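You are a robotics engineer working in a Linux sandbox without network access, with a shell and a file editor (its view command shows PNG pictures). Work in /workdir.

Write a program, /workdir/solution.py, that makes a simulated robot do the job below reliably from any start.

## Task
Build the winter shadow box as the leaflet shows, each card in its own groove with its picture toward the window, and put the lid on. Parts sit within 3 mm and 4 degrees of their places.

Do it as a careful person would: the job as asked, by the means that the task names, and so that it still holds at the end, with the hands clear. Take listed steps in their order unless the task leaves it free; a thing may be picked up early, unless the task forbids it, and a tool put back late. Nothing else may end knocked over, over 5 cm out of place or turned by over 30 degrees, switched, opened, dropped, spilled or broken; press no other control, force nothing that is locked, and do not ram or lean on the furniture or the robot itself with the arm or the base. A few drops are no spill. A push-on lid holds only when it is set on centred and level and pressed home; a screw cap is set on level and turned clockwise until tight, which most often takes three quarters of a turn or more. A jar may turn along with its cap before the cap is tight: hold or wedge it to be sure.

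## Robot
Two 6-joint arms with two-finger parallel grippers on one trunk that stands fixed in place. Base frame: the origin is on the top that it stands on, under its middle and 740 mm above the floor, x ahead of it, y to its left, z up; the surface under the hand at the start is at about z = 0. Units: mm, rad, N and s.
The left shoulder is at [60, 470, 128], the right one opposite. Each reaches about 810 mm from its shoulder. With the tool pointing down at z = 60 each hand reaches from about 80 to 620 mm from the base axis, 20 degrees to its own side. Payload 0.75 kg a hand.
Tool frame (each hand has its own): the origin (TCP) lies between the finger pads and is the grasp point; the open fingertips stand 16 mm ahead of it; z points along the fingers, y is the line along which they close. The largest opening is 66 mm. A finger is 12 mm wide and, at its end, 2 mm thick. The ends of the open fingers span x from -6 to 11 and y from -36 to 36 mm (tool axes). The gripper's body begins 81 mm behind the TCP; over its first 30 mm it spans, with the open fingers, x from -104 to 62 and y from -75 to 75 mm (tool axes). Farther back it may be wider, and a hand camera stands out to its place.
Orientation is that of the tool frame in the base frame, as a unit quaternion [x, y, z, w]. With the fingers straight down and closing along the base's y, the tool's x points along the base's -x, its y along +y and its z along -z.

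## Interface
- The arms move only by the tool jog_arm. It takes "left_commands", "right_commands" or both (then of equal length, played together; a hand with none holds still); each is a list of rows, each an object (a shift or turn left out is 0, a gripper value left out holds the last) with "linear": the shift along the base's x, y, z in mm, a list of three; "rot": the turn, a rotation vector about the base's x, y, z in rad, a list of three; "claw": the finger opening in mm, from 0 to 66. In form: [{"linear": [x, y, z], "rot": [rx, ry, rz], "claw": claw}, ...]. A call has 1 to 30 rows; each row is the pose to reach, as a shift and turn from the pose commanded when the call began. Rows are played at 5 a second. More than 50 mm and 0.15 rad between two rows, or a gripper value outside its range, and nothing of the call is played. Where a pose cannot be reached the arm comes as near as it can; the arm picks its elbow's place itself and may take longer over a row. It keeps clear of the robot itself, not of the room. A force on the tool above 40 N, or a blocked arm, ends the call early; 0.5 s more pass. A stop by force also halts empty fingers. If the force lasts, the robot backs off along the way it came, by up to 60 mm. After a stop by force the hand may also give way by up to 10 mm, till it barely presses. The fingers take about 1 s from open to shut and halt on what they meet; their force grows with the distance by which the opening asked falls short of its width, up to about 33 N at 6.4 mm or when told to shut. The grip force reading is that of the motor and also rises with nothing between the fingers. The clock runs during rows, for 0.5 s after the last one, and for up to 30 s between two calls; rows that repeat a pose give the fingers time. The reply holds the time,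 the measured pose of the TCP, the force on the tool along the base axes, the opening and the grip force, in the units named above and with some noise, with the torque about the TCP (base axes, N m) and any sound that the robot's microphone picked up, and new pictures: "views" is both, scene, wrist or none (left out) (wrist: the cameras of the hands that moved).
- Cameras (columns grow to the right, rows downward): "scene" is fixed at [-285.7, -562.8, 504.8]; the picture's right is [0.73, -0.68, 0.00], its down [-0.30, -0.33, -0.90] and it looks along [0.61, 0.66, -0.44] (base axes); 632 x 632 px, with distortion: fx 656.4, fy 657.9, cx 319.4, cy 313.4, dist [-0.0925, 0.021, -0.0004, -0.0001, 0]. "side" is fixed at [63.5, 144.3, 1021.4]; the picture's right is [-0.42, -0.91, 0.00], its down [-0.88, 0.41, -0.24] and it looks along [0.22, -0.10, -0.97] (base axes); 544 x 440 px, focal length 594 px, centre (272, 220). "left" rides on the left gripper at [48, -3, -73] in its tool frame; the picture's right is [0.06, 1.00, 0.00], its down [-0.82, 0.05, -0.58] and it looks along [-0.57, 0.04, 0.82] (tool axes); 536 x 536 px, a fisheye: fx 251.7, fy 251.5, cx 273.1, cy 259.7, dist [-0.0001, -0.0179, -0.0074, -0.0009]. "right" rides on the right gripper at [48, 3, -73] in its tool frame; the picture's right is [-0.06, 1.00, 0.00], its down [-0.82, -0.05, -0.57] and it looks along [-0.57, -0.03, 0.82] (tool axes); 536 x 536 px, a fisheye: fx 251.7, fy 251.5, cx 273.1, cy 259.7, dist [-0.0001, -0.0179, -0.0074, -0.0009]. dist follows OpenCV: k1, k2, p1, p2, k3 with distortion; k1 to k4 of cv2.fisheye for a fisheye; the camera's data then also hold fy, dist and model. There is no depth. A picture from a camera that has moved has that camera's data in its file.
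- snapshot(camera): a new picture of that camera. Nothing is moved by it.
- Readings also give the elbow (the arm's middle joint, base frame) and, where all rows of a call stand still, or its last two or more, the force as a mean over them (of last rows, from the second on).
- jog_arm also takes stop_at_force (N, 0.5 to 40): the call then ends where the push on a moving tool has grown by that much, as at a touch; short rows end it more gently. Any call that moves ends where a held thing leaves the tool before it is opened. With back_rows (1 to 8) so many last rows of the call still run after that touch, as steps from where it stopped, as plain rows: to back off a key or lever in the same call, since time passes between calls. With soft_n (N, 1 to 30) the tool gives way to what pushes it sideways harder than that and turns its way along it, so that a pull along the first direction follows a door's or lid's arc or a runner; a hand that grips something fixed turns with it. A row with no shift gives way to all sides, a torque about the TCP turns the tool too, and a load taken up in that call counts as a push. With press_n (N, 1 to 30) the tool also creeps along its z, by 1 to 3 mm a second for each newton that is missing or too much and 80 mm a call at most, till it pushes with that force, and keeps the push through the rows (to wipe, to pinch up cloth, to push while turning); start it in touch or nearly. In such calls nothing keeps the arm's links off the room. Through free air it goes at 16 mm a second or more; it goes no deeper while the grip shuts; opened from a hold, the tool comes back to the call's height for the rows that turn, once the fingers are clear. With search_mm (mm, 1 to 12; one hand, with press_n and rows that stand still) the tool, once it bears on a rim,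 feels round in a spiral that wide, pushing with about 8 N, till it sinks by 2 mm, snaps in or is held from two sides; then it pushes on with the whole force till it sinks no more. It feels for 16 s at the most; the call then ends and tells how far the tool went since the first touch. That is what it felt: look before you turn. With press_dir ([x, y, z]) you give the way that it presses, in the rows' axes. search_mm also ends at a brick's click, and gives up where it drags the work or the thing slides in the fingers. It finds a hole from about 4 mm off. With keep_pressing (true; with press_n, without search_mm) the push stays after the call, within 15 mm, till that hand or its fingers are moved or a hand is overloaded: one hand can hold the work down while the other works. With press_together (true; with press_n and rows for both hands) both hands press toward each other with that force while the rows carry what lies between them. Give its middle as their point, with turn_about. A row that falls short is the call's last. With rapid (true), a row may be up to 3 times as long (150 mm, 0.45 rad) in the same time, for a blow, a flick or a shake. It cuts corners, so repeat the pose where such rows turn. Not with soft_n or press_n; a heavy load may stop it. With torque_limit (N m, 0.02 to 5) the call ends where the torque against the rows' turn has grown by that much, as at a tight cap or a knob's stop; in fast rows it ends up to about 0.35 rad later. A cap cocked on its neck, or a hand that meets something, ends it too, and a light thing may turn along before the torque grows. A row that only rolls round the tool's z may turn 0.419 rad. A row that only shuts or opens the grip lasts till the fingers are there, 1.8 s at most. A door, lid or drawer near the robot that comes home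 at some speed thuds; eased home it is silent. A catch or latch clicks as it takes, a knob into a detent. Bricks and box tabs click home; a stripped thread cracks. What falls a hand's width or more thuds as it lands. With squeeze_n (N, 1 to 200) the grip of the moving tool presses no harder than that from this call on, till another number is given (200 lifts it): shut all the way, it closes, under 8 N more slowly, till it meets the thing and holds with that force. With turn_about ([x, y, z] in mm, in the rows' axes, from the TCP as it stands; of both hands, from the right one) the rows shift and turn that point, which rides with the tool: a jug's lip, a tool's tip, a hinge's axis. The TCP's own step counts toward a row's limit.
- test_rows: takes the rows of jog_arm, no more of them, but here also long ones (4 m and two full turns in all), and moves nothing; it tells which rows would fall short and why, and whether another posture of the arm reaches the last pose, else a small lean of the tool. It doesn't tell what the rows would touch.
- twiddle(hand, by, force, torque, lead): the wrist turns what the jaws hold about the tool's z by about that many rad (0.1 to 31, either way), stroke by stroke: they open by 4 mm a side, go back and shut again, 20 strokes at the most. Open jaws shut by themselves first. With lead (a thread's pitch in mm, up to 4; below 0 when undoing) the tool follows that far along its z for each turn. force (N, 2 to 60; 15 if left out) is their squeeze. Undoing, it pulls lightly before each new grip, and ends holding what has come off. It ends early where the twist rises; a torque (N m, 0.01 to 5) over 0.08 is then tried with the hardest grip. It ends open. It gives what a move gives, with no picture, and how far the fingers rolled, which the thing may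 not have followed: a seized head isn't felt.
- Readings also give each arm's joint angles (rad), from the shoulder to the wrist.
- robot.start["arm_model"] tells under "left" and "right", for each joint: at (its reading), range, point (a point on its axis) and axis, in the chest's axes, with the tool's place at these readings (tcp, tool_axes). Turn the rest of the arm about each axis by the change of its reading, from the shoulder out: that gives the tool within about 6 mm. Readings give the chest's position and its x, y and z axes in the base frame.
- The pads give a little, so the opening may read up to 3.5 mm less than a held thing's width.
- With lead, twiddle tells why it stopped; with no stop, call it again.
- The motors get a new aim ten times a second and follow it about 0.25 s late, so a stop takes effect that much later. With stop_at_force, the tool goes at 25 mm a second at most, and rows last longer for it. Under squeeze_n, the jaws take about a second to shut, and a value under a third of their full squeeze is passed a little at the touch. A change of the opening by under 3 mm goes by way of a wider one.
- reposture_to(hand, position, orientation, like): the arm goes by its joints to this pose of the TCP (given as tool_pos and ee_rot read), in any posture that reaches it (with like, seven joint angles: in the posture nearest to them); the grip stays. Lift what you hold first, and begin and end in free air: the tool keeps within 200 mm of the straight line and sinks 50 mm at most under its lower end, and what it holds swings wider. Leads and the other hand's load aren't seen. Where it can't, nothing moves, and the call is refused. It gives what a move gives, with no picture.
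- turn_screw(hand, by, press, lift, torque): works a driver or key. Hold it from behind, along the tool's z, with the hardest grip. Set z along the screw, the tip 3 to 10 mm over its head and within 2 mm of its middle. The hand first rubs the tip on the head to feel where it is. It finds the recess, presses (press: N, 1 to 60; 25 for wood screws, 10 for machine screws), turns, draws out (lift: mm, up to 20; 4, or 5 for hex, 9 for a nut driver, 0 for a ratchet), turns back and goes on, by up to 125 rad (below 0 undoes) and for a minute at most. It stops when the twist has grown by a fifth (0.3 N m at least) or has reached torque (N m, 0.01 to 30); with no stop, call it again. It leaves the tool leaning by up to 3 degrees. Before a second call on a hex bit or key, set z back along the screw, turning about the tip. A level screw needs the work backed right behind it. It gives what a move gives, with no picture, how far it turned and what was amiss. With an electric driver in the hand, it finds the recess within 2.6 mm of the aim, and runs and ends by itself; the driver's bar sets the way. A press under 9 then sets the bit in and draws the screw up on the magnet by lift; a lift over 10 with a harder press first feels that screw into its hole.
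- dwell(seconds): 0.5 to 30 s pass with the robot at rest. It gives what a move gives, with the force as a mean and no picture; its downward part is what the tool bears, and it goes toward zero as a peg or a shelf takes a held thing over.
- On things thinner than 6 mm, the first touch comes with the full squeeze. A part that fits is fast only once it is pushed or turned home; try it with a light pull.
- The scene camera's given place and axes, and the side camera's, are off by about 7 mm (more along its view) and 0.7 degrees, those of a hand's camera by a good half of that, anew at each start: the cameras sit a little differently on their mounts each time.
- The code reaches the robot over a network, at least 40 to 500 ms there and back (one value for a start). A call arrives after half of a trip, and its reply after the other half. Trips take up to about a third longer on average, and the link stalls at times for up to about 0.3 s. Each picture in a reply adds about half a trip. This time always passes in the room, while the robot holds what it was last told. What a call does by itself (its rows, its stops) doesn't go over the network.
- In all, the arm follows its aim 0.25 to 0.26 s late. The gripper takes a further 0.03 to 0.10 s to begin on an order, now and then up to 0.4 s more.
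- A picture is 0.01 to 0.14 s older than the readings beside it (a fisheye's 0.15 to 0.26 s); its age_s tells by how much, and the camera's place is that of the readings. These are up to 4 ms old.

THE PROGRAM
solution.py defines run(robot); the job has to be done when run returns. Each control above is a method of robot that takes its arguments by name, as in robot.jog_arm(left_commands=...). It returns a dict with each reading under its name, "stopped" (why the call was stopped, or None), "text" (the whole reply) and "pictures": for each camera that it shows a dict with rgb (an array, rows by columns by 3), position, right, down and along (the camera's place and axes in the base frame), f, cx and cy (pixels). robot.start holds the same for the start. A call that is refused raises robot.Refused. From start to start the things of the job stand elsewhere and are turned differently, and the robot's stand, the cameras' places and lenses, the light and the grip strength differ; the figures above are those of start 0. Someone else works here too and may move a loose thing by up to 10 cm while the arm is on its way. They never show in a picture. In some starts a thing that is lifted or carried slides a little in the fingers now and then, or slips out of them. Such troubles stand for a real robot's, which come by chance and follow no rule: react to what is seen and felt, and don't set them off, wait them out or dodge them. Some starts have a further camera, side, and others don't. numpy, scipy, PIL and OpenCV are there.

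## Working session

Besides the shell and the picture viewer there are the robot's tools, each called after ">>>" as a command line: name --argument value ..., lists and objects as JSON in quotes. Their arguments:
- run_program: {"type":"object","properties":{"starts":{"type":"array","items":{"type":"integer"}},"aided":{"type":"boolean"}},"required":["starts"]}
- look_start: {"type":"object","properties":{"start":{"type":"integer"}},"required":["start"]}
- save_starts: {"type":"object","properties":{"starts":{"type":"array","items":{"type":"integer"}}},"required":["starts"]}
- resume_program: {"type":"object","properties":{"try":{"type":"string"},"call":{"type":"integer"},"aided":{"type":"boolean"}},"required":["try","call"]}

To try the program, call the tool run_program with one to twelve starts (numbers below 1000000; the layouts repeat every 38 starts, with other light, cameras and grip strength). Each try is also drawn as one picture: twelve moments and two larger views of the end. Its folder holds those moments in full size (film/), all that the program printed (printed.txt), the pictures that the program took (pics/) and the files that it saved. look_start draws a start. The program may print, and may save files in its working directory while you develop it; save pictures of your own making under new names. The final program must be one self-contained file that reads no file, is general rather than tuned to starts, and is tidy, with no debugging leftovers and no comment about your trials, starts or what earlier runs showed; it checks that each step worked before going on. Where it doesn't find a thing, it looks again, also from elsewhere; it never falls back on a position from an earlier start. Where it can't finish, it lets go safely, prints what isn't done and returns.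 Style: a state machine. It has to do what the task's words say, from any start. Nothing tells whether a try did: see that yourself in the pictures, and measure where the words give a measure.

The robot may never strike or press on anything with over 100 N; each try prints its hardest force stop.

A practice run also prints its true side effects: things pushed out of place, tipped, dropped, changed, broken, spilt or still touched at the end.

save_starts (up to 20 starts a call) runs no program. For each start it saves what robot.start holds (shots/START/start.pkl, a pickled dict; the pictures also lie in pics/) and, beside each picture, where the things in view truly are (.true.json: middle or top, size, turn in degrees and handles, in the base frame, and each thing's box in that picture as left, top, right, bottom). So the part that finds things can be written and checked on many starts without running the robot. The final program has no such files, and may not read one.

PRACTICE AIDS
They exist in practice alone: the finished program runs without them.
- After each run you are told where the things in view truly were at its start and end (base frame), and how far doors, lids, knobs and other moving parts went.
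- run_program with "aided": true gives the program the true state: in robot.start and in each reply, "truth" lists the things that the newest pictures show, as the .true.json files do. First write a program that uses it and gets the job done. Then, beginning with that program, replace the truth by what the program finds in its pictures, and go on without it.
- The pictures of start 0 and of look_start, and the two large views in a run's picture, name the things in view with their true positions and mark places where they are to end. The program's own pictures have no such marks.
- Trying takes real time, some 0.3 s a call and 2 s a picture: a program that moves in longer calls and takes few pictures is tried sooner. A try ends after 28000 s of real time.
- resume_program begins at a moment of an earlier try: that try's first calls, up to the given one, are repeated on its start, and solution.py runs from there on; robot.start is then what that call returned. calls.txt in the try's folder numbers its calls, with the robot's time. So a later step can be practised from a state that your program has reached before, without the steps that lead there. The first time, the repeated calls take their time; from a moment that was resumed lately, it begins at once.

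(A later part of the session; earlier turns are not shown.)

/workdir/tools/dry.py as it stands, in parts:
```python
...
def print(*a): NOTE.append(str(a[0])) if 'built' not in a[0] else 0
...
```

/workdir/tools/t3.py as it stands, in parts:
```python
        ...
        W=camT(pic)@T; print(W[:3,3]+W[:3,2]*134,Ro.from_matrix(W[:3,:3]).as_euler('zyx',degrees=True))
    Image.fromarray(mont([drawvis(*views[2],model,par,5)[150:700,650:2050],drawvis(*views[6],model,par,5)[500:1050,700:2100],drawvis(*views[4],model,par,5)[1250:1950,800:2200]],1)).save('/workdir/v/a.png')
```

```bash
cd /workdir && sed -n 1760,2103p solution.py
```

```text
            if fits[-1].score > FAIR_FIT:
                break
        best = max(fits, key=lambda fit: fit.score, default=None)
        if best is None or best.score < WEAK_FIT:
            raise Trouble("cannot make out the card in the other hand")
        return best.pose

    def regard(self, card):
        """Takes in the pose at which the held card was seen, and where its far corner shows now."""
        arm = self.holds[0].arm
        arm.load = Load("card", in_grip(inv(arm.tool()) @ card, arm.load.pose))
        self.holds = [Hold(arm, grip_of(arm.load.pose))]
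        self.inspections += 1
        ends = far_corner(arm.picture(), inv(arm.mount) @ arm.load.pose, self.holds[0].grip.end)
        plain = ends is not None and ends[1] - ends[0] < 8 and abs(ends.mean()) < 12
        arm.load.corner = ends.mean() if plain and self.inspections < MAX_INSPECTIONS else None

    def slipped(self, pic, pixels):
        """Whether the held card's far corner has left its place in the picture by more than so many pixels."""
        arm, grip = self.holds[0]
        if arm.load.corner is None:
            return False
        ends = far_corner(pic, inv(arm.mount) @ arm.load.pose, grip.end)
        return ends is None or not ends[0] - pixels <= arm.load.corner <= ends[1] + pixels

    def inspect_card(self):
        """The free hand looks at the card's face, to measure how it lies in the fingers."""
        room, holder = self.room, self.holds[0].arm
        room.rise(holder)
        self.check_grip(holder)
        self.regard(self.see_card(room.face_views(room.other(holder), holder.tool() @ holder.load.pose), claw=66))
        room.rise(holder)
        return self.carry_card

    def entry(self, height, gap, dip):
        """The card dipped toward the camera's end, that far over its seat and with that gap to the wall there."""
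        end = self.holds[0].grip.end
        gap += max(RIM - FLOOR - height, 0) * np.tan(dip * DEG)
        return dipped(self.seat() @ pose((end * (0.5 - gap), ENTRY_TRIES[self.misses], height)), end, dip)

    def watch(self, pixels):
        """Measures the case from the hand with the card; tells whether the card still lies as it did."""
        arm = self.holds[0].arm
        self.check_grip(arm)
        pic = arm.picture()
        self.room.measure(arm, self.case, pic)
        return not self.slipped(pic, pixels)

    def approach_case(self):
        """Brings one lower corner of the card just inside the rim, over its groove."""
        arm = self.holds[0].arm
        for place in ((118, 4, 4.5), (108.5, 3.5, 4.3)):
            if not self.watch(1):
                return self.inspect_card
            arm.go(self.entry(*place) @ inv(arm.load.pose), pace=6)
        arm.settle(self.entry(108, 3, 4.3), arm.load.pose, (1.5, 1, 1.3, 1, 0.6, 0.5))
        return self.touch_wall

    def watch_corner(self):
        """Like watch; a corner that seems to be in the wall, or has pushed it, is taken to be just at it."""
        (arm, grip), before = self.holds[0], self.seat()
        if not self.watch(3):
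            return False
        corner = (grip.end * CARD_HALF, 0, 0)
        pushed = grip.end * apply(inv(before) @ self.seat(), corner)[0] - CARD_HALF
        x, _, z = apply(inv(self.seat()) @ arm.tool() @ arm.load.pose, corner)
        beyond = grip.end * x + max(RIM - FLOOR - z, 0) * np.tan(4.3 * DEG) - WALL_IN[0]
        if beyond > (-5 if pushed > 1 else 0):
            arm.load.pose = arm.load.pose @ pose(-grip.end * beyond * X)
        return True

    def touch_wall(self):
        """Feels for the wall with that corner, which tells exactly where the corner is."""
        arm = self.holds[0].arm
        arm.go(self.entry(108, -2, 4.3) @ inv(arm.load.pose), pace=2.5, learn=False)
        self.room.belief.loosen(self.case, 1.5, 0.7)
        return self.aim_card if self.watch_corner() else self.inspect_card

    def aim_card(self):
        """Lines the card up with both of its grooves."""
        arm = self.holds[0].arm
        for _ in range(3):
            aim = self.entry(108, 0.2, 4.3)
            if (np.abs(arm.miss(aim, arm.load.pose)) < 1.5 * AIM).all():
                break
            arm.settle(aim, arm.load.pose, AIM)
            if not self.watch_corner():
                return self.inspect_card
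        return self.enter_card

    def descend(self, *places):
        """Lowers the card through the places; tells how far the hand stays above the last."""
        arm = self.holds[0].arm
        cards = [self.entry(*place) for place in places]
        arm.go(*(card @ inv(arm.load.pose) for card in cards), pace=4.5, learn=False)
        return -arm.miss(cards[-1], arm.load.pose)[2]

    def enter_card(self):
        """Sets that corner against the wall and into the groove, and levels the card into the groove opposite."""
        self.setter = self.holds[0]
        lag = self.descend((105, -1.2, 4.2), (100, -1.2, 3), (92, 0, 1.2))
        if lag > 6 or self.slipped(self.holds[0].arm.picture(), 5):
            return self.back_out
        return self.lower_card

    def back_out(self):
        self.room.rise(self.holds[0].arm)
        self.room.belief.loosen(self.case, 1, 0.5)
        self.misses = (self.misses + 1) % len(ENTRY_TRIES)
        if self.misses == 0:
            self.case.lost()
            raise Trouble(f"the {self.card} card does not go into its groove")
        return self.inspect_card

    def lower_card(self):
        """Runs the card down its grooves as far as the fingers have room, and lets it slide home."""
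        arm = self.holds[0].arm
        tips = FLOOR + apply(inv(arm.load.pose), FINGER[1:3])[:, 2].min()
        by_wall = self.placed in (0, len(CARDS) - 1)
        release = max(5, (RIM + 0.5 if by_wall else RIM - 13.5) - tips)
        for place in ((70, 0.1, 0.6), (45, 0.3, 0.3), (release, 0.5, 0)):
            if self.descend(place) > 9:
                return self.back_out
        arm.grip(4)
        self.room.belief.loosen(self.case, 1, 0.5)
        arm.load, self.holds = None, []
        arm.go(raised(arm.tool(), RIM + 20 - tips - release), pace=6)
        return self.check_card

    def check_card(self):
        """Looks along the card's top edge to see that it is down; pushes it down if that does not show."""
        arm, grip = self.setter
        self.case.shape = case_shape(self.placed + 1)
        self.room.park(self.room.other(arm))
        self.room.travel(arm, raised(self.seat(), 48) @ grip_pose(grip), claw=18)
        pic = arm.picture()
        self.room.measure(arm, self.case, pic)
        ends = far_corner(pic, inv(arm.camera()) @ self.seat(), grip.end)
        high = ends is not None and ends[0] > 3
        if self.pushes < 2 and (high or ends is None and self.pushes == 0):
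            return self.push_card
        if high:
            raise Stuck(f"the {self.card} card does not go down in its groove")
        self.placed, self.setter, self.taken, self.stray = self.placed + 1, None, False, None
        self.setbacks = self.inspections = self.misses = self.pushes = 0
        if self.placed == len(CARDS):
            for rack in self.room.racks:
                rack.size = RACK
        return self.choose

    def push_card(self):
        arm, grip = self.setter
        touch = self.seat() @ grip_pose(grip._replace(depth=0))
        self.pushes += 1
        arm.grip(0)
        arm.settle(raised(touch, 25), np.eye(4), (2, 0.8, 2, 1, 1, 1))
        arm.go(raised(touch, -2), pace=3, learn=False)
        arm.go(raised(touch, 25), pace=6)
        return self.check_card

    # ---- lid

    def lid_seats(self):
        return [raised(self.case.pose, RIM - PLUG) @ turn(half * np.pi * Z) for half in (0, 1)]

    def lid_on_case(self):
        return self.lid.pose[2, 3] > RIM / 2

    def pick_lid(self):
        """Takes the lid by its knob: for the case, or else for an empty rack from where it can be taken anew."""
        room, plan, arms = self.room, Planner(self.room), [self.left, self.right]
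        base, move = self.case, None if self.lid_on_case() else plan.lid_move(self.lid.pose, self.lid_seats(), arms)
        for rack in room.racks:
            if move is None:
                tops = [raised(rack.pose, RACK[2]) @ turn(k * np.pi / 2 * Z) for k in range(4)]
                tops = [top for top in tops if plan.lid_move(top, self.lid_seats(), arms)]
                base, move = rack, plan.lid_move(self.lid.pose, tops, arms)
        if move is None:
            raise Trouble("no grip takes the lid to the case")
        arm, G, goal = move
        self.errand = Errand(arm, base, inv(base.pose) @ goal)
        room.park(room.other(arm))
        room.travel(arm, self.lid_goal(45 if base is self.case else 110) @ G)
        room.measure(arm, base, arm.picture())
        room.travel(arm, raised(self.lid.pose, max(140 - self.lid.pose[2, 3], 45)) @ G, claw=44)
        room.measure(arm, self.lid, arm.picture())
        arm.go(raised(self.lid.pose, 30) @ G)
        room.measure(arm, self.lid, arm.picture())
        arm.go(self.lid.pose @ G, pace=6)
        arm.settle(self.lid.pose, inv(G), (1.2, 1.2, 1.5, 0.8, 0.8, 1.5))
        arm.grip(0)
        if not holds_knob(arm):
            arm.grip(44)
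            raise Trouble("missed the lid's knob")
        held = inv(arm.tool()) @ self.lid.pose
        arm.load = Load("lid", pose(-apply(held, KNOB[1] * Z)[1] * Y) @ held)
        room.things.remove(self.lid)
        self.lid.floors = (0, RACK[2], RIM - PLUG / 2)
        arm.go(raised(arm.tool(), 15), pace=5, learn=False)
        room.rise(arm)
        return self.carry_lid

    def lid_goal(self, height):
        return raised(self.errand.base.pose @ self.errand.place, height)

    def leave_lid(self):
        """Takes in that the lid is no longer in the hand."""
        arm = self.errand.arm
        self.room.put(self.lid, arm.tool() @ arm.load.pose)
        self.room.things.append(self.lid)
        arm.load = None

    def check_knob(self):
        if not holds_knob(self.errand.arm):
            self.leave_lid()
            raise self.lid.lost()

    def watch_lid(self):
        """Measures how the lid hangs in the fingers."""
        arm = self.errand.arm
        self.check_knob()
        fit = self.room.load_seen(arm, arm.picture(), arm)
        if fit.score > FAIR_FIT:
            arm.load.pose = inv(arm.tool()) @ fit.pose

    def carry_lid(self):
        arm, base, _ = self.errand
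        self.check_knob()
        self.room.park(self.room.other(arm))
        self.room.travel(arm, self.lid_goal(40) @ inv(arm.load.pose))
        self.watch_lid()
        return self.seat_lid if base is self.case else self.lay_lid

    def lay_lid(self):
        """Lays the lid down flat, away from the case."""
        arm = self.errand.arm
        arm.go(self.lid_goal(9) @ inv(arm.load.pose), pace=6)
        arm.go(self.lid_goal(-1) @ inv(arm.load.pose), pace=3, learn=False)
        self.release_lid()
        return self.choose

    def release_lid(self):
        arm = self.errand.arm
        arm.grip(44)
        self.leave_lid()
        arm.go(raised(arm.tool(), 35), pace=8)

    def seat_lid(self):
        """Dips one corner of the lid into the case, slides it against both walls there, and levels the lid."""
        arm = self.errand.arm

        def lid_at(corner, *place):
            return canted(self.lid_goal(0), corner, *place)

        corners = [c for c in grid((1, -1), (1, -1)) if arm.room(lid_at(c, 0, 0, 1) @ inv(arm.load.pose)) > 0.05]
        corner = corners[-self.setbacks % len(corners)] if corners else np.ones(2)
        arm.go(lid_at(corner, 16, 3, 1) @ inv(arm.load.pose), pace=8)
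        self.watch_lid()
        arm.settle(lid_at(corner, 10, 3, 1), arm.load.pose, LID_AIM)
        self.room.belief.loosen(self.case, 4, 2)
        for places in (((2.8, 3, 1), (2.8, -4.5, 1)), ((1.5, -4.5, 0.5), (0, -3.5, 0), (-1, 0, 0))):
            arm.go(*(lid_at(corner, *place) @ inv(arm.load.pose) for place in places), pace=2, learn=False)
        return self.press_lid

    def press_lid(self):
        """Presses the lid home, and lets go only if it bears at the height of its seat."""
        arm = self.errand.arm
        arm.go(self.lid_goal(-8) @ inv(arm.load.pose), pace=3, learn=False)
        self.watch_lid()
        heights = self.lid_heights(arm.tool() @ arm.load.pose)
        if not -5.5 < heights.mean() < 3 or np.ptp(heights) > 12:
            self.errand = Errand(arm, self.lid, np.eye(4))
            raise Trouble("the lid does not go into the case")
        arm.go(self.lid_goal(0) @ inv(arm.load.pose), pace=3, learn=False)
        self.release_lid()
        return self.choose

    def lid_heights(self, lid):
        """How far the corners of the lid at this pose stand over their seats."""
        return apply(inv(self.case.pose) @ lid, grid((-1, 1), (-1, 1), [0]) * LID)[:, 2] - (RIM - PLUG)

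    def check_lid(self):
        """Looks down on the lid to see that none of its corners stands proud."""
        room = self.room
        arm = room.viewer(self.lid, 160, self.errand.arm)
        room.put(self.lid, self.lid.pose)
        room.measure(arm, self.lid, room.view(arm, self.lid, 160))
        self.closed = self.lid_heights(self.lid.pose).max() < 3.5
        if not self.closed:
            self.note(Trouble("the lid is not home"))
        return self.finish if self.closed or self.setbacks > MAX_SETBACKS else self.pick_lid

    # ---- the end

    def resting_places(self):
        """Where what is held could be set down: a card in a free slot, the lid where it lay."""
        if not self.holds:
            return [self.lid.pose]
        return [rack.pose @ pose((0, SLOTS[k], SLOT_FLOOR)) @ turn(half * np.pi * Z)
                for rack in self.room.racks if rack.pose is not None
                for k, stocked in enumerate(self.stocked(rack)) if not stocked for half in (0, 1)]

    def set_down(self, arm):
        """Takes the arm's load over a resting place if it can, lowers it till it bears, and lets go."""
        with suppress(Trouble):
            self.room.rise(arm)
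            plan, G = Planner(self.room), inv(arm.load.pose)
            for place in self.resting_places():
                if plan.can(arm, place @ G, raised(place, 140) @ G):
                    self.room.travel(arm, raised(place, 140) @ G)
                    arm.go(raised(place, 18) @ G, pace=8)
                    arm.settle(raised(place, 16), arm.load.pose, AIM)
                    break
        with suppress(Trouble):
            goal = arm.tool()
            while gap(goal, arm.tool())[2] < 5 and apply(goal @ arm.load.pose, arm.load.outline)[:, 2].min() > -3:
                goal = raised(goal, -5)
                arm.go(goal, pace=3, learn=False)
        with suppress(Trouble):
            arm.load = None
            arm.grip(arm.width + 16)

    def finish(self):
        """Frees the hands, takes them clear, and tells what is not done."""
        for arm in (self.left, self.right):
            if arm.load is not None:
                self.set_down(arm)
            with suppress(Trouble):
                self.room.rise(arm)
                self.room.park(arm)
        undone = [f"the {card} card" for card in list(CARDS)[self.placed:]] + ["the lid"] * (not self.closed)
        print("Not done: " + ", ".join(undone) if undone else "The shadow box is built and closed.")


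def holds_card(arm):
    return 0.5 < arm.width < 3


def holds_knob(arm):
    return 17 < arm.width < 28


def run(robot):
    Job(robot).run()
```

```bash
cd /workdir && cat tools/lv.py; cat src/z_dev.py; cat tools/t1.py; sed -n 1003,1102p solution.py
```

```text
"""lv.py cols scale crop run:n,n,n ...   (crop x0,y0,x1,y1 or -; n- = no overlay)"""
from dev import *
cols,sc=int(sys.argv[1]),float(sys.argv[2]); crop=[0,0,536,536] if sys.argv[3]=='-' else list(map(int,sys.argv[3].split(',')))
ims=[]
for a in sys.argv[4:]:
    d,ns=a.split(':'); g=Log(d)
    for n in ns.split(','):
        raw=n.endswith('-'); n=int(n.rstrip('-')); p=g.pic(n); F=[] if raw else g.fits(n)
        im=overlay(p,[(mkshape(f['shape']),f['fit'][0],f['fit'][1],(0,255,0) if i%2==0 else (255,0,255)) for i,f in enumerate(F)],sc=sc)
        c=[int(v*sc) for v in crop]
        ims.append(label(np.ascontiguousarray(im[c[1]:c[3],c[0]:c[2]]),f'{d[4:]} {n} '+' '.join('%.2f'%f['fit'][2] for f in F)))
save(ims,cols)


# ---- development only
import pickle, time, traceback
np.set_printoptions(suppress=True, precision=2, linewidth=200)
LOG = []
shout = print
TRACE = open('trace.txt', 'w')
def print(*a): shout(*a, file=TRACE, flush=True)
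def dev_shape(sh): return dict(points=sh.points, along=sh.along, bright=sh.bright, tags=sh.tags, index=sh.index, modes=sh.modes, boxes=sh.boxes, mode_spread=sh.mode_spread, facing=sh.facing)
ARMS = {}; ROOM = []
_room = Room.__init__
def room_init(self, robot):
    _room(self, robot); ROOM.append(self)
    LOG.append(dict(kind='start', start={k: v for k, v in robot.start.items() if k != 'pictures'}, pictures={s: robot.start['pictures'][s] for s in ('left', 'right')}))
Room.__init__ = room_init
def tagged(f):
    def g(*a): s = f(*a); s.args = a; return s
    return g
case_shape, rack_shape = tagged(case_shape), tagged(rack_shape)
def dev_state():
    r = ROOM[0]; b = r.belief; al = [r.case, *r.racks, r.lid]
    return dict(cov=b.covariance.copy(), errors={k: v.copy() for k, v in b.errors.items()}, slots={(al.index(k) if k in al else k): v for k, v in b.slots.items()},
                things=[(t.pose, t.last, t.modes, t.size, getattr(t.shape, 'args', None), t in r.things) for t in al],
                arms={s: (a.q.copy(), a.width, a.mount, None if a.load is None else (a.load.pose, 'card' if a.load.boxes[0, 1, 1] < 2 else 'lid', a.load.corner)) for s, a in r.arms.items()})
_init = Arm.__init__
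def init(self, robot, side, belief): _init(self, robot, side, belief); ARMS[side] = self
Arm.__init__ = init
_snap = Arm.snapshot
def snap(self):
    reply = self.robot.jog_arm(**{self.side + "_commands": [{"linear": [0, 0, 0]}]}, views="wrist"); self.read(reply)
    d = reply["pictures"][self.side]; pic = Picture(d); pic.n = len([l for l in LOG if l['kind'] == 'pic'])
    LOG.append(dict(kind='pic', n=pic.n, side=self.side, t=reply['t'], q=self.q.copy(), width=self.width, mount=self.mount, tool=self.tool(),
                    data={k: v for k, v in d.items() if k != 'rgb'}, png=cv2.imencode('.png', pic.rgb)[1], truth=reply.get('truth'), state=dev_state(),
                    load=None if self.load is None else self.load.pose, tools={k: (a.tool(), a.width) for k, a in ARMS.items()}))
    return pic
Arm.snapshot = snap
_best = best_fit
def best_fit(pic, shape, start, modes, information, blockers=()):
    f = _best(pic, shape, start, modes, information, blockers); pic.last = (shape, start, modes, information, blockers); return f
_learn = Belief.learn
def learn(self, arm, thing, fit):
    T = self.expect(arm, thing)[0]; before = thing.pose; sur = self.surprise(arm, thing, fit)
    _learn(self, arm, thing, fit)
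    n = len([l for l in LOG if l['kind'] == 'pic']) - 1
    top = pose((0, 0, thing.size[2]))
    print(f'  pic{n} {arm.side[0]} {thing.name} {fit.score:.2f} miss', to_six(inv(T @ top) @ fit.pose @ top) * [1, 1, 1, 57, 57, 57], f'sur {sur:.0f} at', thing.pose[:3, 3].round(1), round(yaw_of(thing.pose) / DEG, 1), fit.modes.round(1) if len(fit.modes) else '')
    LOG.append(dict(kind='fit', n=n, name=thing.name, fit=tuple(fit), expected=T, shape=dev_shape(thing.shape), pose=thing.pose))
Belief.learn = learn
def dev_fit(name, fit, shape):
    LOG.append(dict(kind='fit', n=len([l for l in LOG if l['kind'] == 'pic']) - 1, name=name, fit=tuple(fit), expected=None, shape=dev_shape(shape), pose=None))
_play = Arm.play
def play(self, aims, claw=None, **o):
    q0 = self.q.copy()
    try: _play(self, aims, claw, **o)
    finally: LOG.append(dict(kind='move', side=self.side, q0=q0, q=self.q.copy(), aim=np.array(aims[-1]), rows=len(aims), width=self.width, tool=self.tool(), command=self.command, read=self.read_pose))
Arm.play = play
def run(robot):
    t0 = time.process_time()
    try: (experiment if 'experiment' in globals() else job_run)(robot)
    except Exception: print(traceback.format_exc()); shout(traceback.format_exc()[-160:])
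    pickle.dump(LOG, open('log.pkl', 'wb'))
    T = open('trace.txt').read()
    shout(T.splitlines()[-1][:60], '| push', T.count('== push_card'), 'insp', T.count('== inspect_card'), 'back', T.count('== back_out'), 'HO', T.count('== hand_over'), 'setbacks', [l[9:70] for l in T.splitlines() if l.startswith('setback')])
def dev_drop(job, arm, card): pass
import sys,pickle,numpy as np
np.set_printoptions(suppress=True,precision=1,linewidth=200)
L=pickle.load(open(f'/workdir/runs/{sys.argv[1]}/log.pkl','rb'))
a,b=int(sys.argv[2]),int(sys.argv[3]); names=sys.argv[4:] or ['case']
on=False
for l in L:
    if l['kind']=='pic':
        on=a<=l['n']<b
        if a<=l['n']<=b:
            print('pic',l['n'],l['side'],round(l['t'],1),'tool',l['tool'][:3,3],'w',l['width'],[(t['name'][-9:],t['centre'],t['yaw'],t.get('tilt')) for t in (l['truth'] or []) if any(n in t['name'] for n in names)])
    elif l['kind']=='move' and on and '-m' in names:
        print('   move',l['side'],l['rows'],'tool',l['tool'][:3,3],'w',l['width'])
        return self.route_via(arm, start, via, goal, depth - 1) if self.clearance(arm, via, obstacles) > 4 else None

    def route_via(self, arm, start, via, goal, depth):
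        there = self.route(arm, start, via, depth)
        onward = there and self.route(arm, via, goal, depth)
        return onward and there + onward

    def detour(self, arm, start, goal):
        """A route by way of a roomy place some way from its start or its goal, or None."""
        steps = grid((-1, 0, 1), (-1, 0, 1), (0, 1)) * np.array([120, 240])[:, None, None]
        vias = (arm.solve(pose(step) @ arm.tool(q), q) for q in (start, goal) for step in steps.reshape(-1, 3))
        vias = [q for q in vias if q is not None and arm.chain.room(q) > 0.03 and self.clearance(arm, q) > 25]
        vias.sort(key=lambda q: np.linalg.norm(q - start) + np.linalg.norm(q - goal))
        return next(filter(None, (self.route_via(arm, start, via, goal, 2) for via in vias)), None)

    def travel(self, arm, goal, claw=None):
        q = arm.solve(goal)
        if q is None or arm.chain.room(q) < 0:
            raise Trouble(f"the {arm.side} arm cannot reach")
        path = self.route(arm, arm.q, q) or self.detour(arm, arm.q, q)
        if path is None:
            raise Trouble(f"the {arm.side} arm has no free way")
        arm.follow(path, claw)

    def park(self, arm):
        out = 1 if arm.side == "left" else -1
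        goal = pose((250, 500 * out, 330)) @ hand_axes(0, 10 * DEG)
        if np.linalg.norm(gap(arm.tool(), goal)[:3]) > 60:
            self.travel(arm, goal)

    def rise(self, arm):
        """Lifts the hand and its load straight up till they are over all things, or as far as the arm reaches."""
        balls = arm_balls(arm, arm.q, arm.width, arm.load)[:-4]
        for height in np.arange(150 - (balls[:, 2] - balls[:, 3]).min(), 3, -10):
            if arm.room(raised(arm.tool(), height)) > 0.02:
                return arm.go(raised(arm.tool(), height), pace=8, learn=False)

    def is_free(self, arm, goal):
        q = arm.solve(goal)
        return q is not None and arm.chain.room(q) > 0.1 and self.clearance(arm, q) > 25

    def vantage(self, arm, point, distance, headings, tilts=(0, 12, 25, 40)):
        """A free pose from which the arm's camera has point in the middle of its open view."""
        for tilt in tilts:
            for heading in headings:
                away = unit((point - arm.chain.shoulder) * [1, 1, 0])
                axes = turn(np.cross(away, Z) * tilt * DEG) @ hand_axes(heading)
                goal = pose(point - apply(axes, arm.mount[:3, 3] + [-0.08 * distance, 0, distance])) @ axes
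                if self.is_free(arm, goal):
                    return goal
        return None

    def face_views(self, arm, card):
        """Free poses, each unlike the others, from which the arm's camera sees a card's front or back."""
        middle, goals = apply(card, CARD_HEIGHT / 2 * Z), []
        for skew, distance, tilt, way, side in grid((20, 35, 45, 55, 62), (190, 250), (60, 48, 36), (1, -1), (1, -1)):
            axes = hand_axes(yaw_of(card) + (90 * side + way * skew) * DEG, tilt * DEG)
            goal = pose(middle - apply(axes, arm.mount[:3, 3] + [-0.14 * distance, 0, distance])) @ axes
            if all(np.linalg.norm(gap(goal, other)[3:]) > 0.35 for other in goals) and self.is_free(arm, goal):
                goals.append(goal)
        return goals

    # ---- looking

    def calibrate_hand(self, arm):
        """Finds where the camera sits on the hand, from the fingers in its picture."""
        fit = best_fit(arm.snapshot(), finger_shape(arm.width), inv(arm.mount), np.zeros(0),
                       spread(3, 0.3, about=arm.mount[:3, 3]))
        if fit.score > FAIR_FIT:
            arm.mount = inv(fit.pose)

    def blockers(self, arm, thing):
        """Boxes that may hide the thing from the arm's camera."""
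        to_camera = inv(arm.camera())
        boxes = [(to_camera @ t.pose, t.shape.boxes) for t in self.things if t.pose is not None and t is not thing]
        return boxes + [(to_camera @ a.tool() @ a.load.pose, a.load.boxes) for a in self.arms.values()
                        if a.load is not None and a.load is not thing]

    def match(self, arm, thing, pic, slid):
        """The fit of a thing within slid mm of its last place, unless one farther off is clearly better."""
        def worth(fit):
            return fit.score - min(0.005 * self.belief.surprise(arm, thing, fit, slid=80), 0.2)

        expected, _, covariance = self.belief.expect(arm, thing)
        best = None
        for mm in (slid, 6.0, None):
            if mm is None:
                fit = self.search(arm, pic, thing, thing.pose[:2, 3], 130) or best
            else:
                information = np.linalg.inv(2 * covariance + variances((mm, mm, 0.3), (0.1, 0.1, 0.4 * mm)))
                fits = nearby_fits(pic, thing.shape, expected, thing.modes, information, self.blockers(arm, thing))
                fit = max(fits, key=worth)
            if best is None or worth(fit) > worth(best) + 0.05 and evidence(fit.support) > evidence(best.support):
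                best = fit
            if worth(best) > GOOD_FIT:
                break
        return best

    def track(self, arm, thing, pic, slid=1.0):
        """Measures a thing at its last place; None if it does not show there."""
```

```bash
cd /workdir && cat > tools/pv.py <<'EOF'
"""pv.py cols scale RUN n,n,n|a-b : montage of a run's own pictures"""
import sys,glob,cv2,numpy as np,os
cols,sc,run=int(sys.argv[1]),float(sys.argv[2]),sys.argv[3]
fs=sorted(glob.glob(f'/workdir/runs/{run}/pics/*.png'))
T={int(l.split()[0]):l.split()[1] for l in open(f'/workdir/runs/{run}/calls.txt')}
sel=[]
for part in sys.argv[4].split(','):
    a,b=(part.split('-')*2)[:2] if '-' in part else (part,part)
    sel+=[f for f in fs if int(a)<=int(os.path.basename(f)[:3])<=int(b)]
ims=[]
for f in sel:
    im=cv2.imread(f); im=cv2.resize(im,(int(536*sc),)*2,interpolation=cv2.INTER_AREA)
    n=int(os.path.basename(f)[:3])
    cv2.putText(im,f'{os.path.basename(f)[:5]} {T.get(n,"")}s',(3,14),0,0.5,(0,255,255),1); ims.append(im)
while len(ims)%cols: ims.append(np.zeros_like(ims[0]))
cv2.imwrite('/workdir/v/a.png',np.vstack([np.hstack(ims[i:i+cols]) for i in range(0,len(ims),cols)]))
print(len(sel))
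EOF
ls runs/028_start80/pics/*.png | xargs -n1 basename | tr '\n' ' '; python3 tools/pv.py 5 0.6 028_start80 107-209
```

```text
000_left.png 000_right.png 000_scene.png 000_side.png 002_left.png 004_right.png 009_left.png 011_left.png 014_left.png 017_left.png 019_left.png 022_left.png 024_left.png 028_left.png 032_right.png 035_right.png 039_left.png 042_left.png 045_left.png 048_left.png 053_right.png 055_right.png 061_left.png 063_left.png 071_left.png 073_left.png 077_left.png 079_left.png 087_left.png 090_left.png 092_left.png 099_left.png 103_right.png 105_right.png 107_left.png 110_left.png 113_left.png 118_left.png 129_left.png 131_left.png 139_right.png 141_right.png 144_right.png 147_left.png 149_left.png 153_left.png 159_left.png 161_left.png 169_right.png 172_right.png 174_right.png 178_left.png 180_left.png 185_left.png 195_left.png 197_left.png 205_left.png 207_left.png 209_left.png 215_left.png 218_left.png 221_left.png 223_left.png 227_left.png 229_left.png 237_right.png 241_right.png 243_right.png 244_left.png 247_left.png 251_right.png 253_right.png 255_right.png 256_left.png 260_left.png 262_left.png 272_left.png 278_left.png 282_right.png 284_right.png 285_left.png 290_right.png 295_right.png 301_right.png 306_right.png 312_right.png 317_right.png 323_right.png 328_right.png 334_right.png 25
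```

View /workdir/v/a.png

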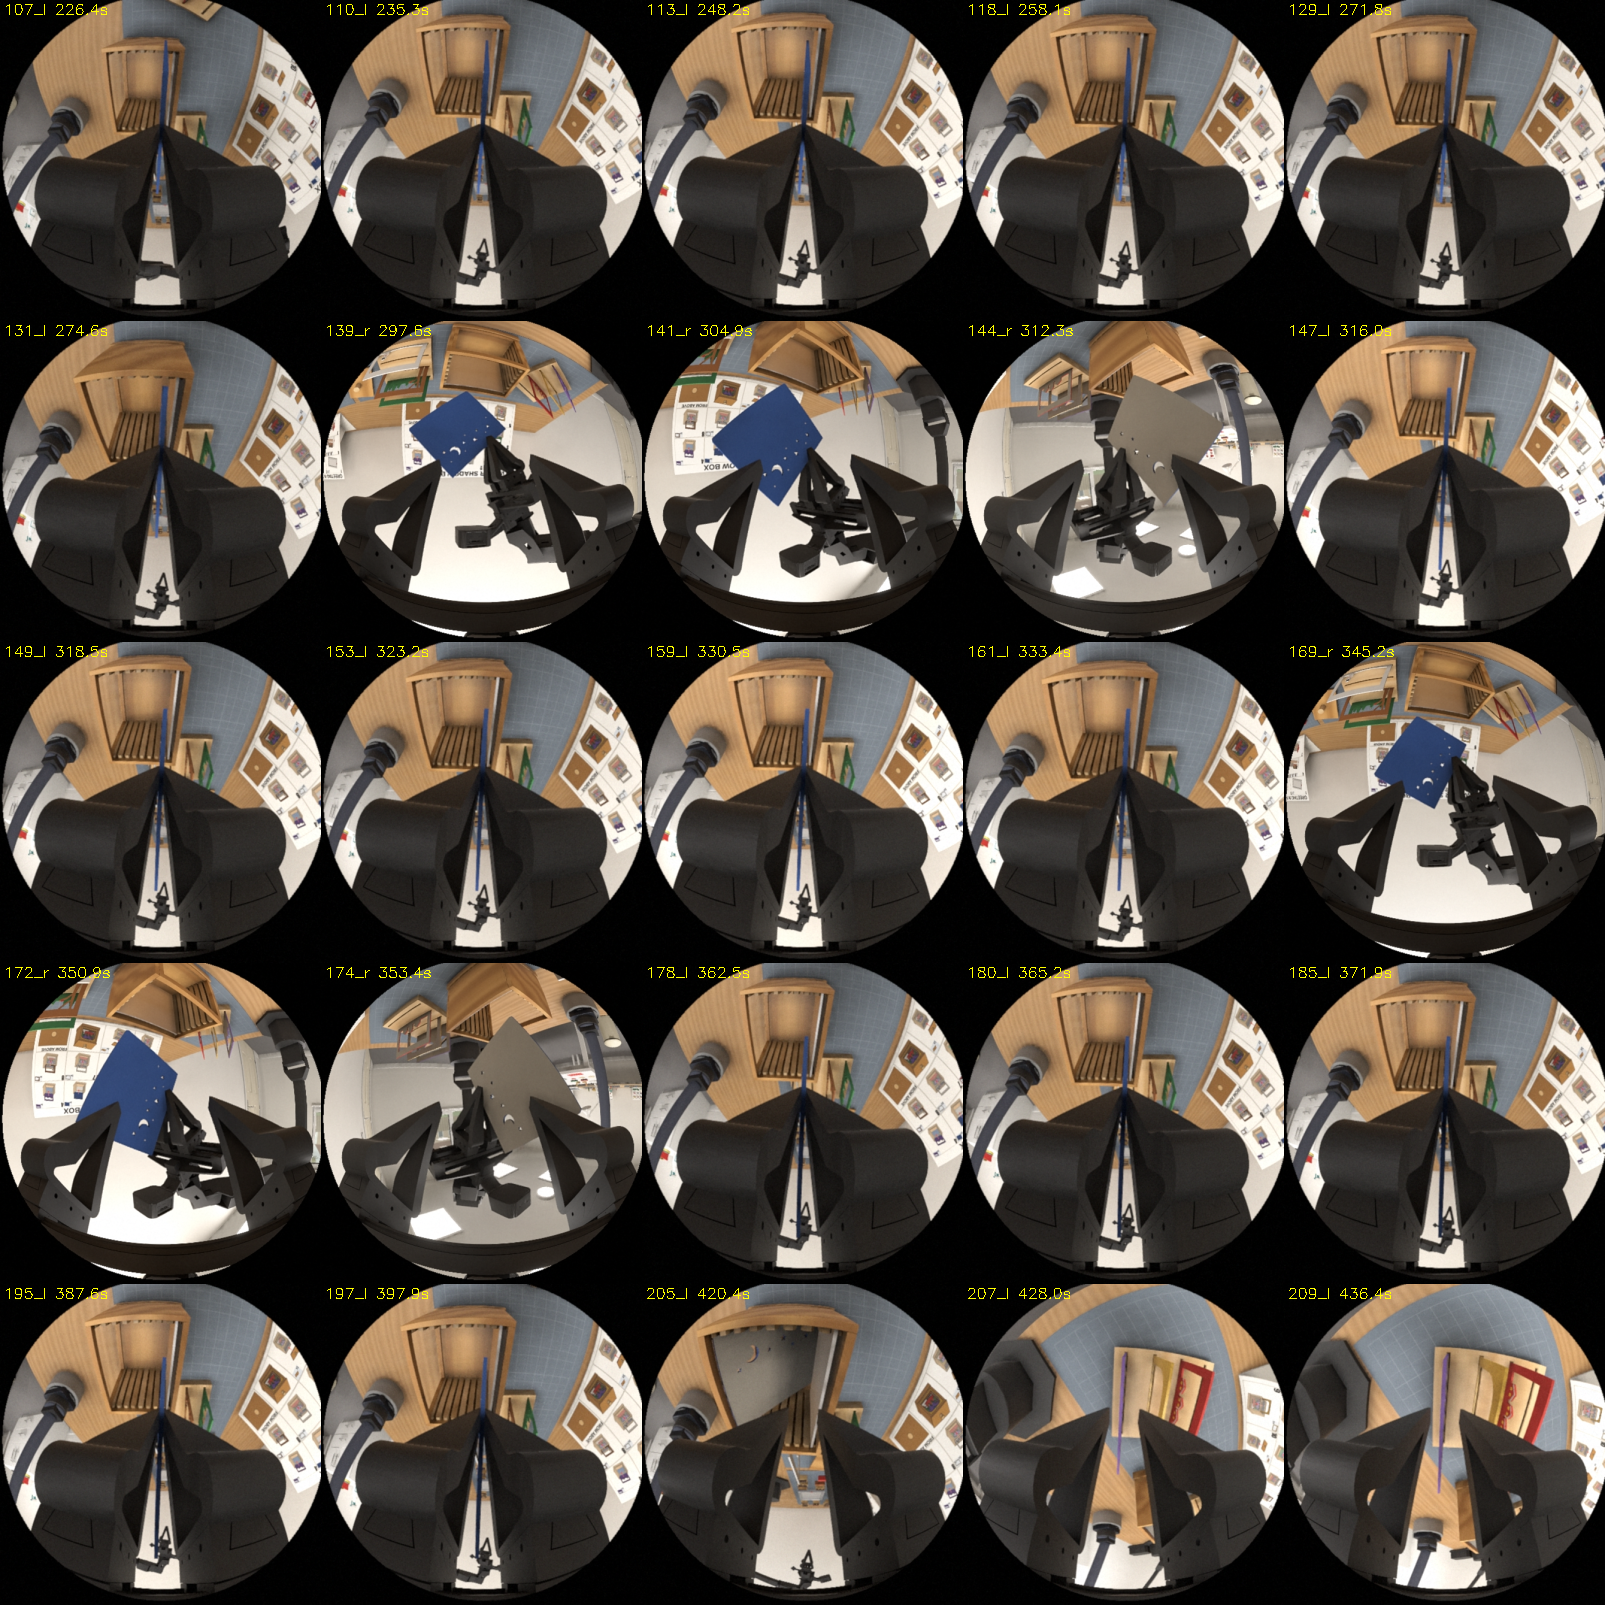

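```bash
cd /workdir && python3 tools/pv.py 4 0.75 028_start80 53-105; sed -n 40,135p runs/028_start80/calls.txt | tr '\n' ';' | cut -c1-2500
```

```text
14
40 101.2 s jog_arm;41 108.1 s jog_arm;42 111.3 s jog_arm;43 116.9 s jog_arm;44 117.6 s jog_arm;45 119.1 s jog_arm;46 119.9 s jog_arm;47 121.6 s jog_arm;48 123.2 s jog_arm;49 125.0 s jog_arm;50 128.0 s jog_arm;51 130.8 s jog_arm;52 131.6 s jog_arm;53 133.9 s jog_arm;54 134.7 s jog_arm;55 136.8 s jog_arm;56 138.2 s jog_arm;57 139.0 s jog_arm;58 141.9 s jog_arm;59 142.6 s jog_arm;60 144.7 s jog_arm;61 146.7 s jog_arm;62 148.4 s jog_arm;63 149.6 s jog_arm;64 151.2 s jog_arm;65 152.2 s jog_arm;66 152.9 s jog_arm;67 157.0 s jog_arm;68 157.8 s jog_arm;69 159.3 s jog_arm;70 160.1 s jog_arm;71 162.0 s jog_arm;72 163.4 s jog_arm;73 165.1 s jog_arm;74 168.1 s jog_arm;75 170.5 s jog_arm;76 171.3 s jog_arm;77 178.1 s jog_arm;78 179.1 s jog_arm;79 179.8 s jog_arm;80 187.1 s jog_arm;81 187.8 s jog_arm;82 189.7 s jog_arm;83 194.5 s jog_arm;84 195.7 s jog_arm;85 196.5 s jog_arm;86 198.0 s jog_arm;87 198.8 s jog_arm;88 200.1 s jog_arm;89 201.5 s jog_arm;90 202.6 s jog_arm;91 204.0 s jog_arm;92 204.8 s jog_arm;93 206.2 s jog_arm;94 207.4 s jog_arm;95 208.5 s jog_arm;96 209.7 s jog_arm;97 210.9 s jog_arm;98 212.1 s jog_arm;99 213.2 s jog_arm;100 214.6 s jog_arm;101 215.8 s jog_arm;102 216.6 s jog_arm;103 218.7 s jog_arm;104 219.5 s jog_arm;105 221.5 s jog_arm;106 223.7 s jog_arm;107 226.4 s jog_arm;108 233.2 s jog_arm;109 234.5 s jog_arm;110 235.3 s jog_arm;111 240.8 s jog_arm;112 241.6 s jog_arm;113 248.2 s jog_arm;114 249.0 s jog_arm;115 254.9 s jog_arm;116 255.9 s jog_arm;117 256.7 s jog_arm;118 258.1 s jog_arm;119 258.9 s jog_arm;120 260.2 s jog_arm;121 261.6 s jog_arm;122 262.4 s jog_arm;123 263.8 s jog_arm;124 265.0 s jog_arm;125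 266.2 s jog_arm;126 267.5 s jog_arm;127 268.7 s jog_arm;128 269.5 s jog_arm;129 271.8 s jog_arm;130 272.6 s jog_arm;131 274.6 s jog_arm;132 276.6 s jog_arm;133 278.9 s jog_arm;134 282.5 s jog_arm;135 289.2 s jog_arm;
```

View /workdir/v/a.png

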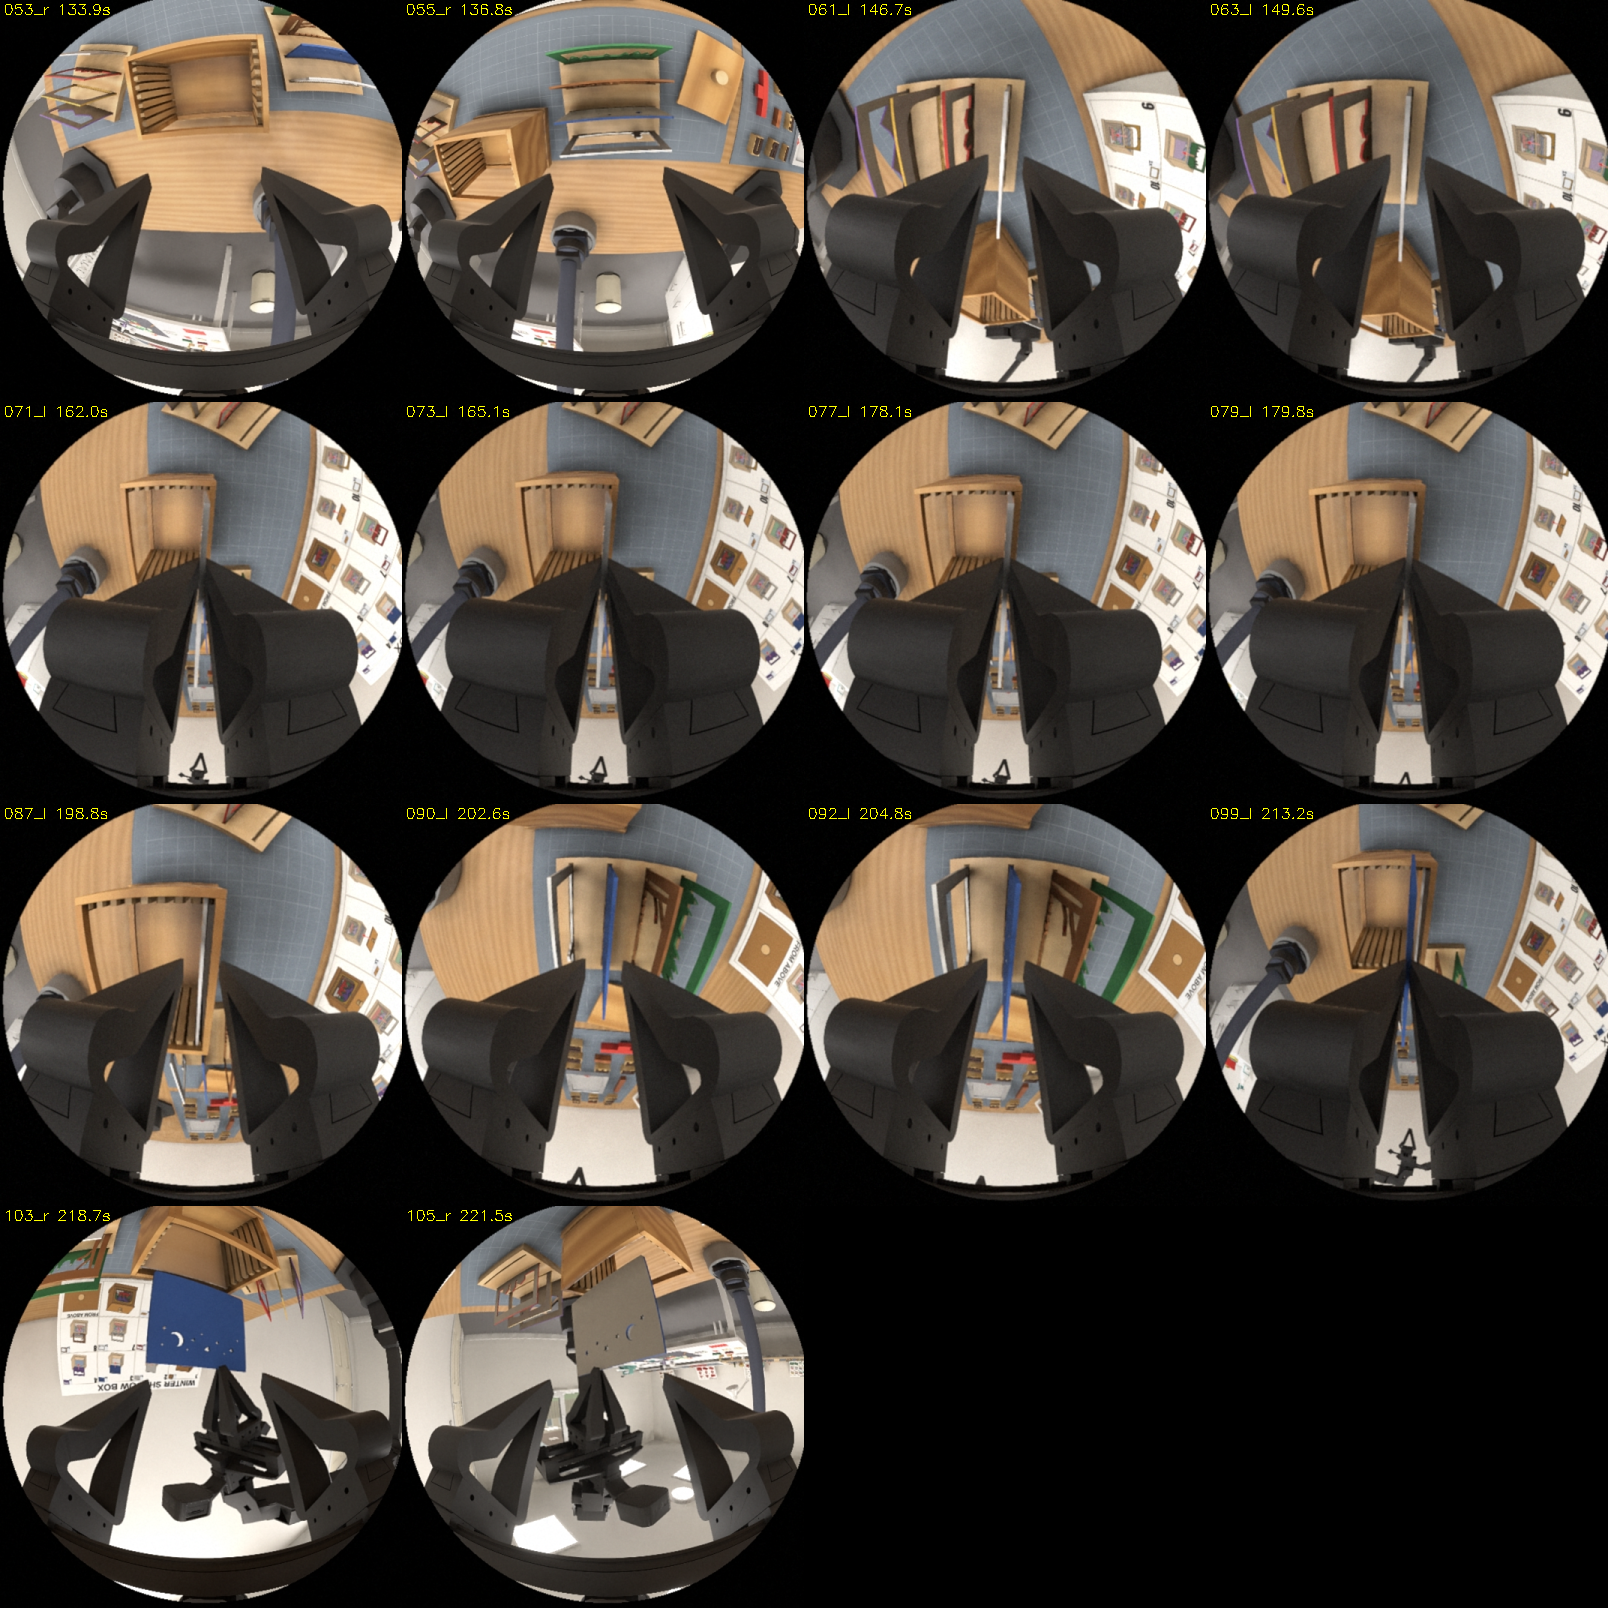

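```bash
cd /workdir && ls runs/028_start83/pics/*.png | xargs -n1 basename | sed 's/_left.png/l/;s/_right.png/r/' | tr '\n' ' '; echo; ls runs/028_start76/pics/*.png | xargs -n1 basename | sed 's/_left.png/l/;s/_right.png/r/' | tr '\n' ' '; cat runs/028_start83/printed.txt
```

```text
000l 000r 000_scene.png 000_side.png 002l 004r 007l 009l 012l 015l 017l 020l 024r 027r 032l 035l 038l 040l 045r 047r 052l 055l 063l 065l 069l 072l 075l 083l 086l 088l 096l 098l 101l 103l 106l 114l 117l 119l 126l 129r 130l 133l 136l 139l 145l 148l 150l 158l 160l 162l 169l 172l 177l 179l 187l 189l 191l 198l 201r 203r 205r 206l 212r 224r 238r 239l 243l 245l 250l 253l 255l 257l 259l 269l 272l 274l 276l 279l 286l 289l 291l 293l 295l 302l 305l 307l 309l 311l 321l 324l 326l 328l 330l 339l 342l 344l 346l 348l 360l 
000l 000r 000_scene.png 000_side.png 002l 004r 009l 011l 014l 017l 019l 022l 025l 028l 032r 035r 041l 043l 046l 049l 054r 056r 060l 063l 072l 074l 077l 080l 088l 092r 095r 097r 105l 115l 117l 121l 123l 131l 133l 135l 142l 145l 148l 150l 152l 160l 164r 166r 168r 177l 188l 191l 194l 203l 205l 213l 215l 217l 225l 227l 230l 234l 236l 243l 247r 249r 251r 259l 271l 273l 276l 278l 286l 289r 291r 293r 301l 310l 312l 315l 324l 326l 334r 335l 340l 343l 345l 347l 350l 353l 355l 357l 359l setback: the second hand missed the card
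setback: the second hand missed the card
setback: the case is not where it was
setback: the case is not where it was
setback: the case is not where it was
setback: the case is not where it was
setback: the case is not where it was
setback: the case is not where it was
setback: the case is not where it was
Not done: the village card, the snowman card, the tree card, the arch card, the lid
```

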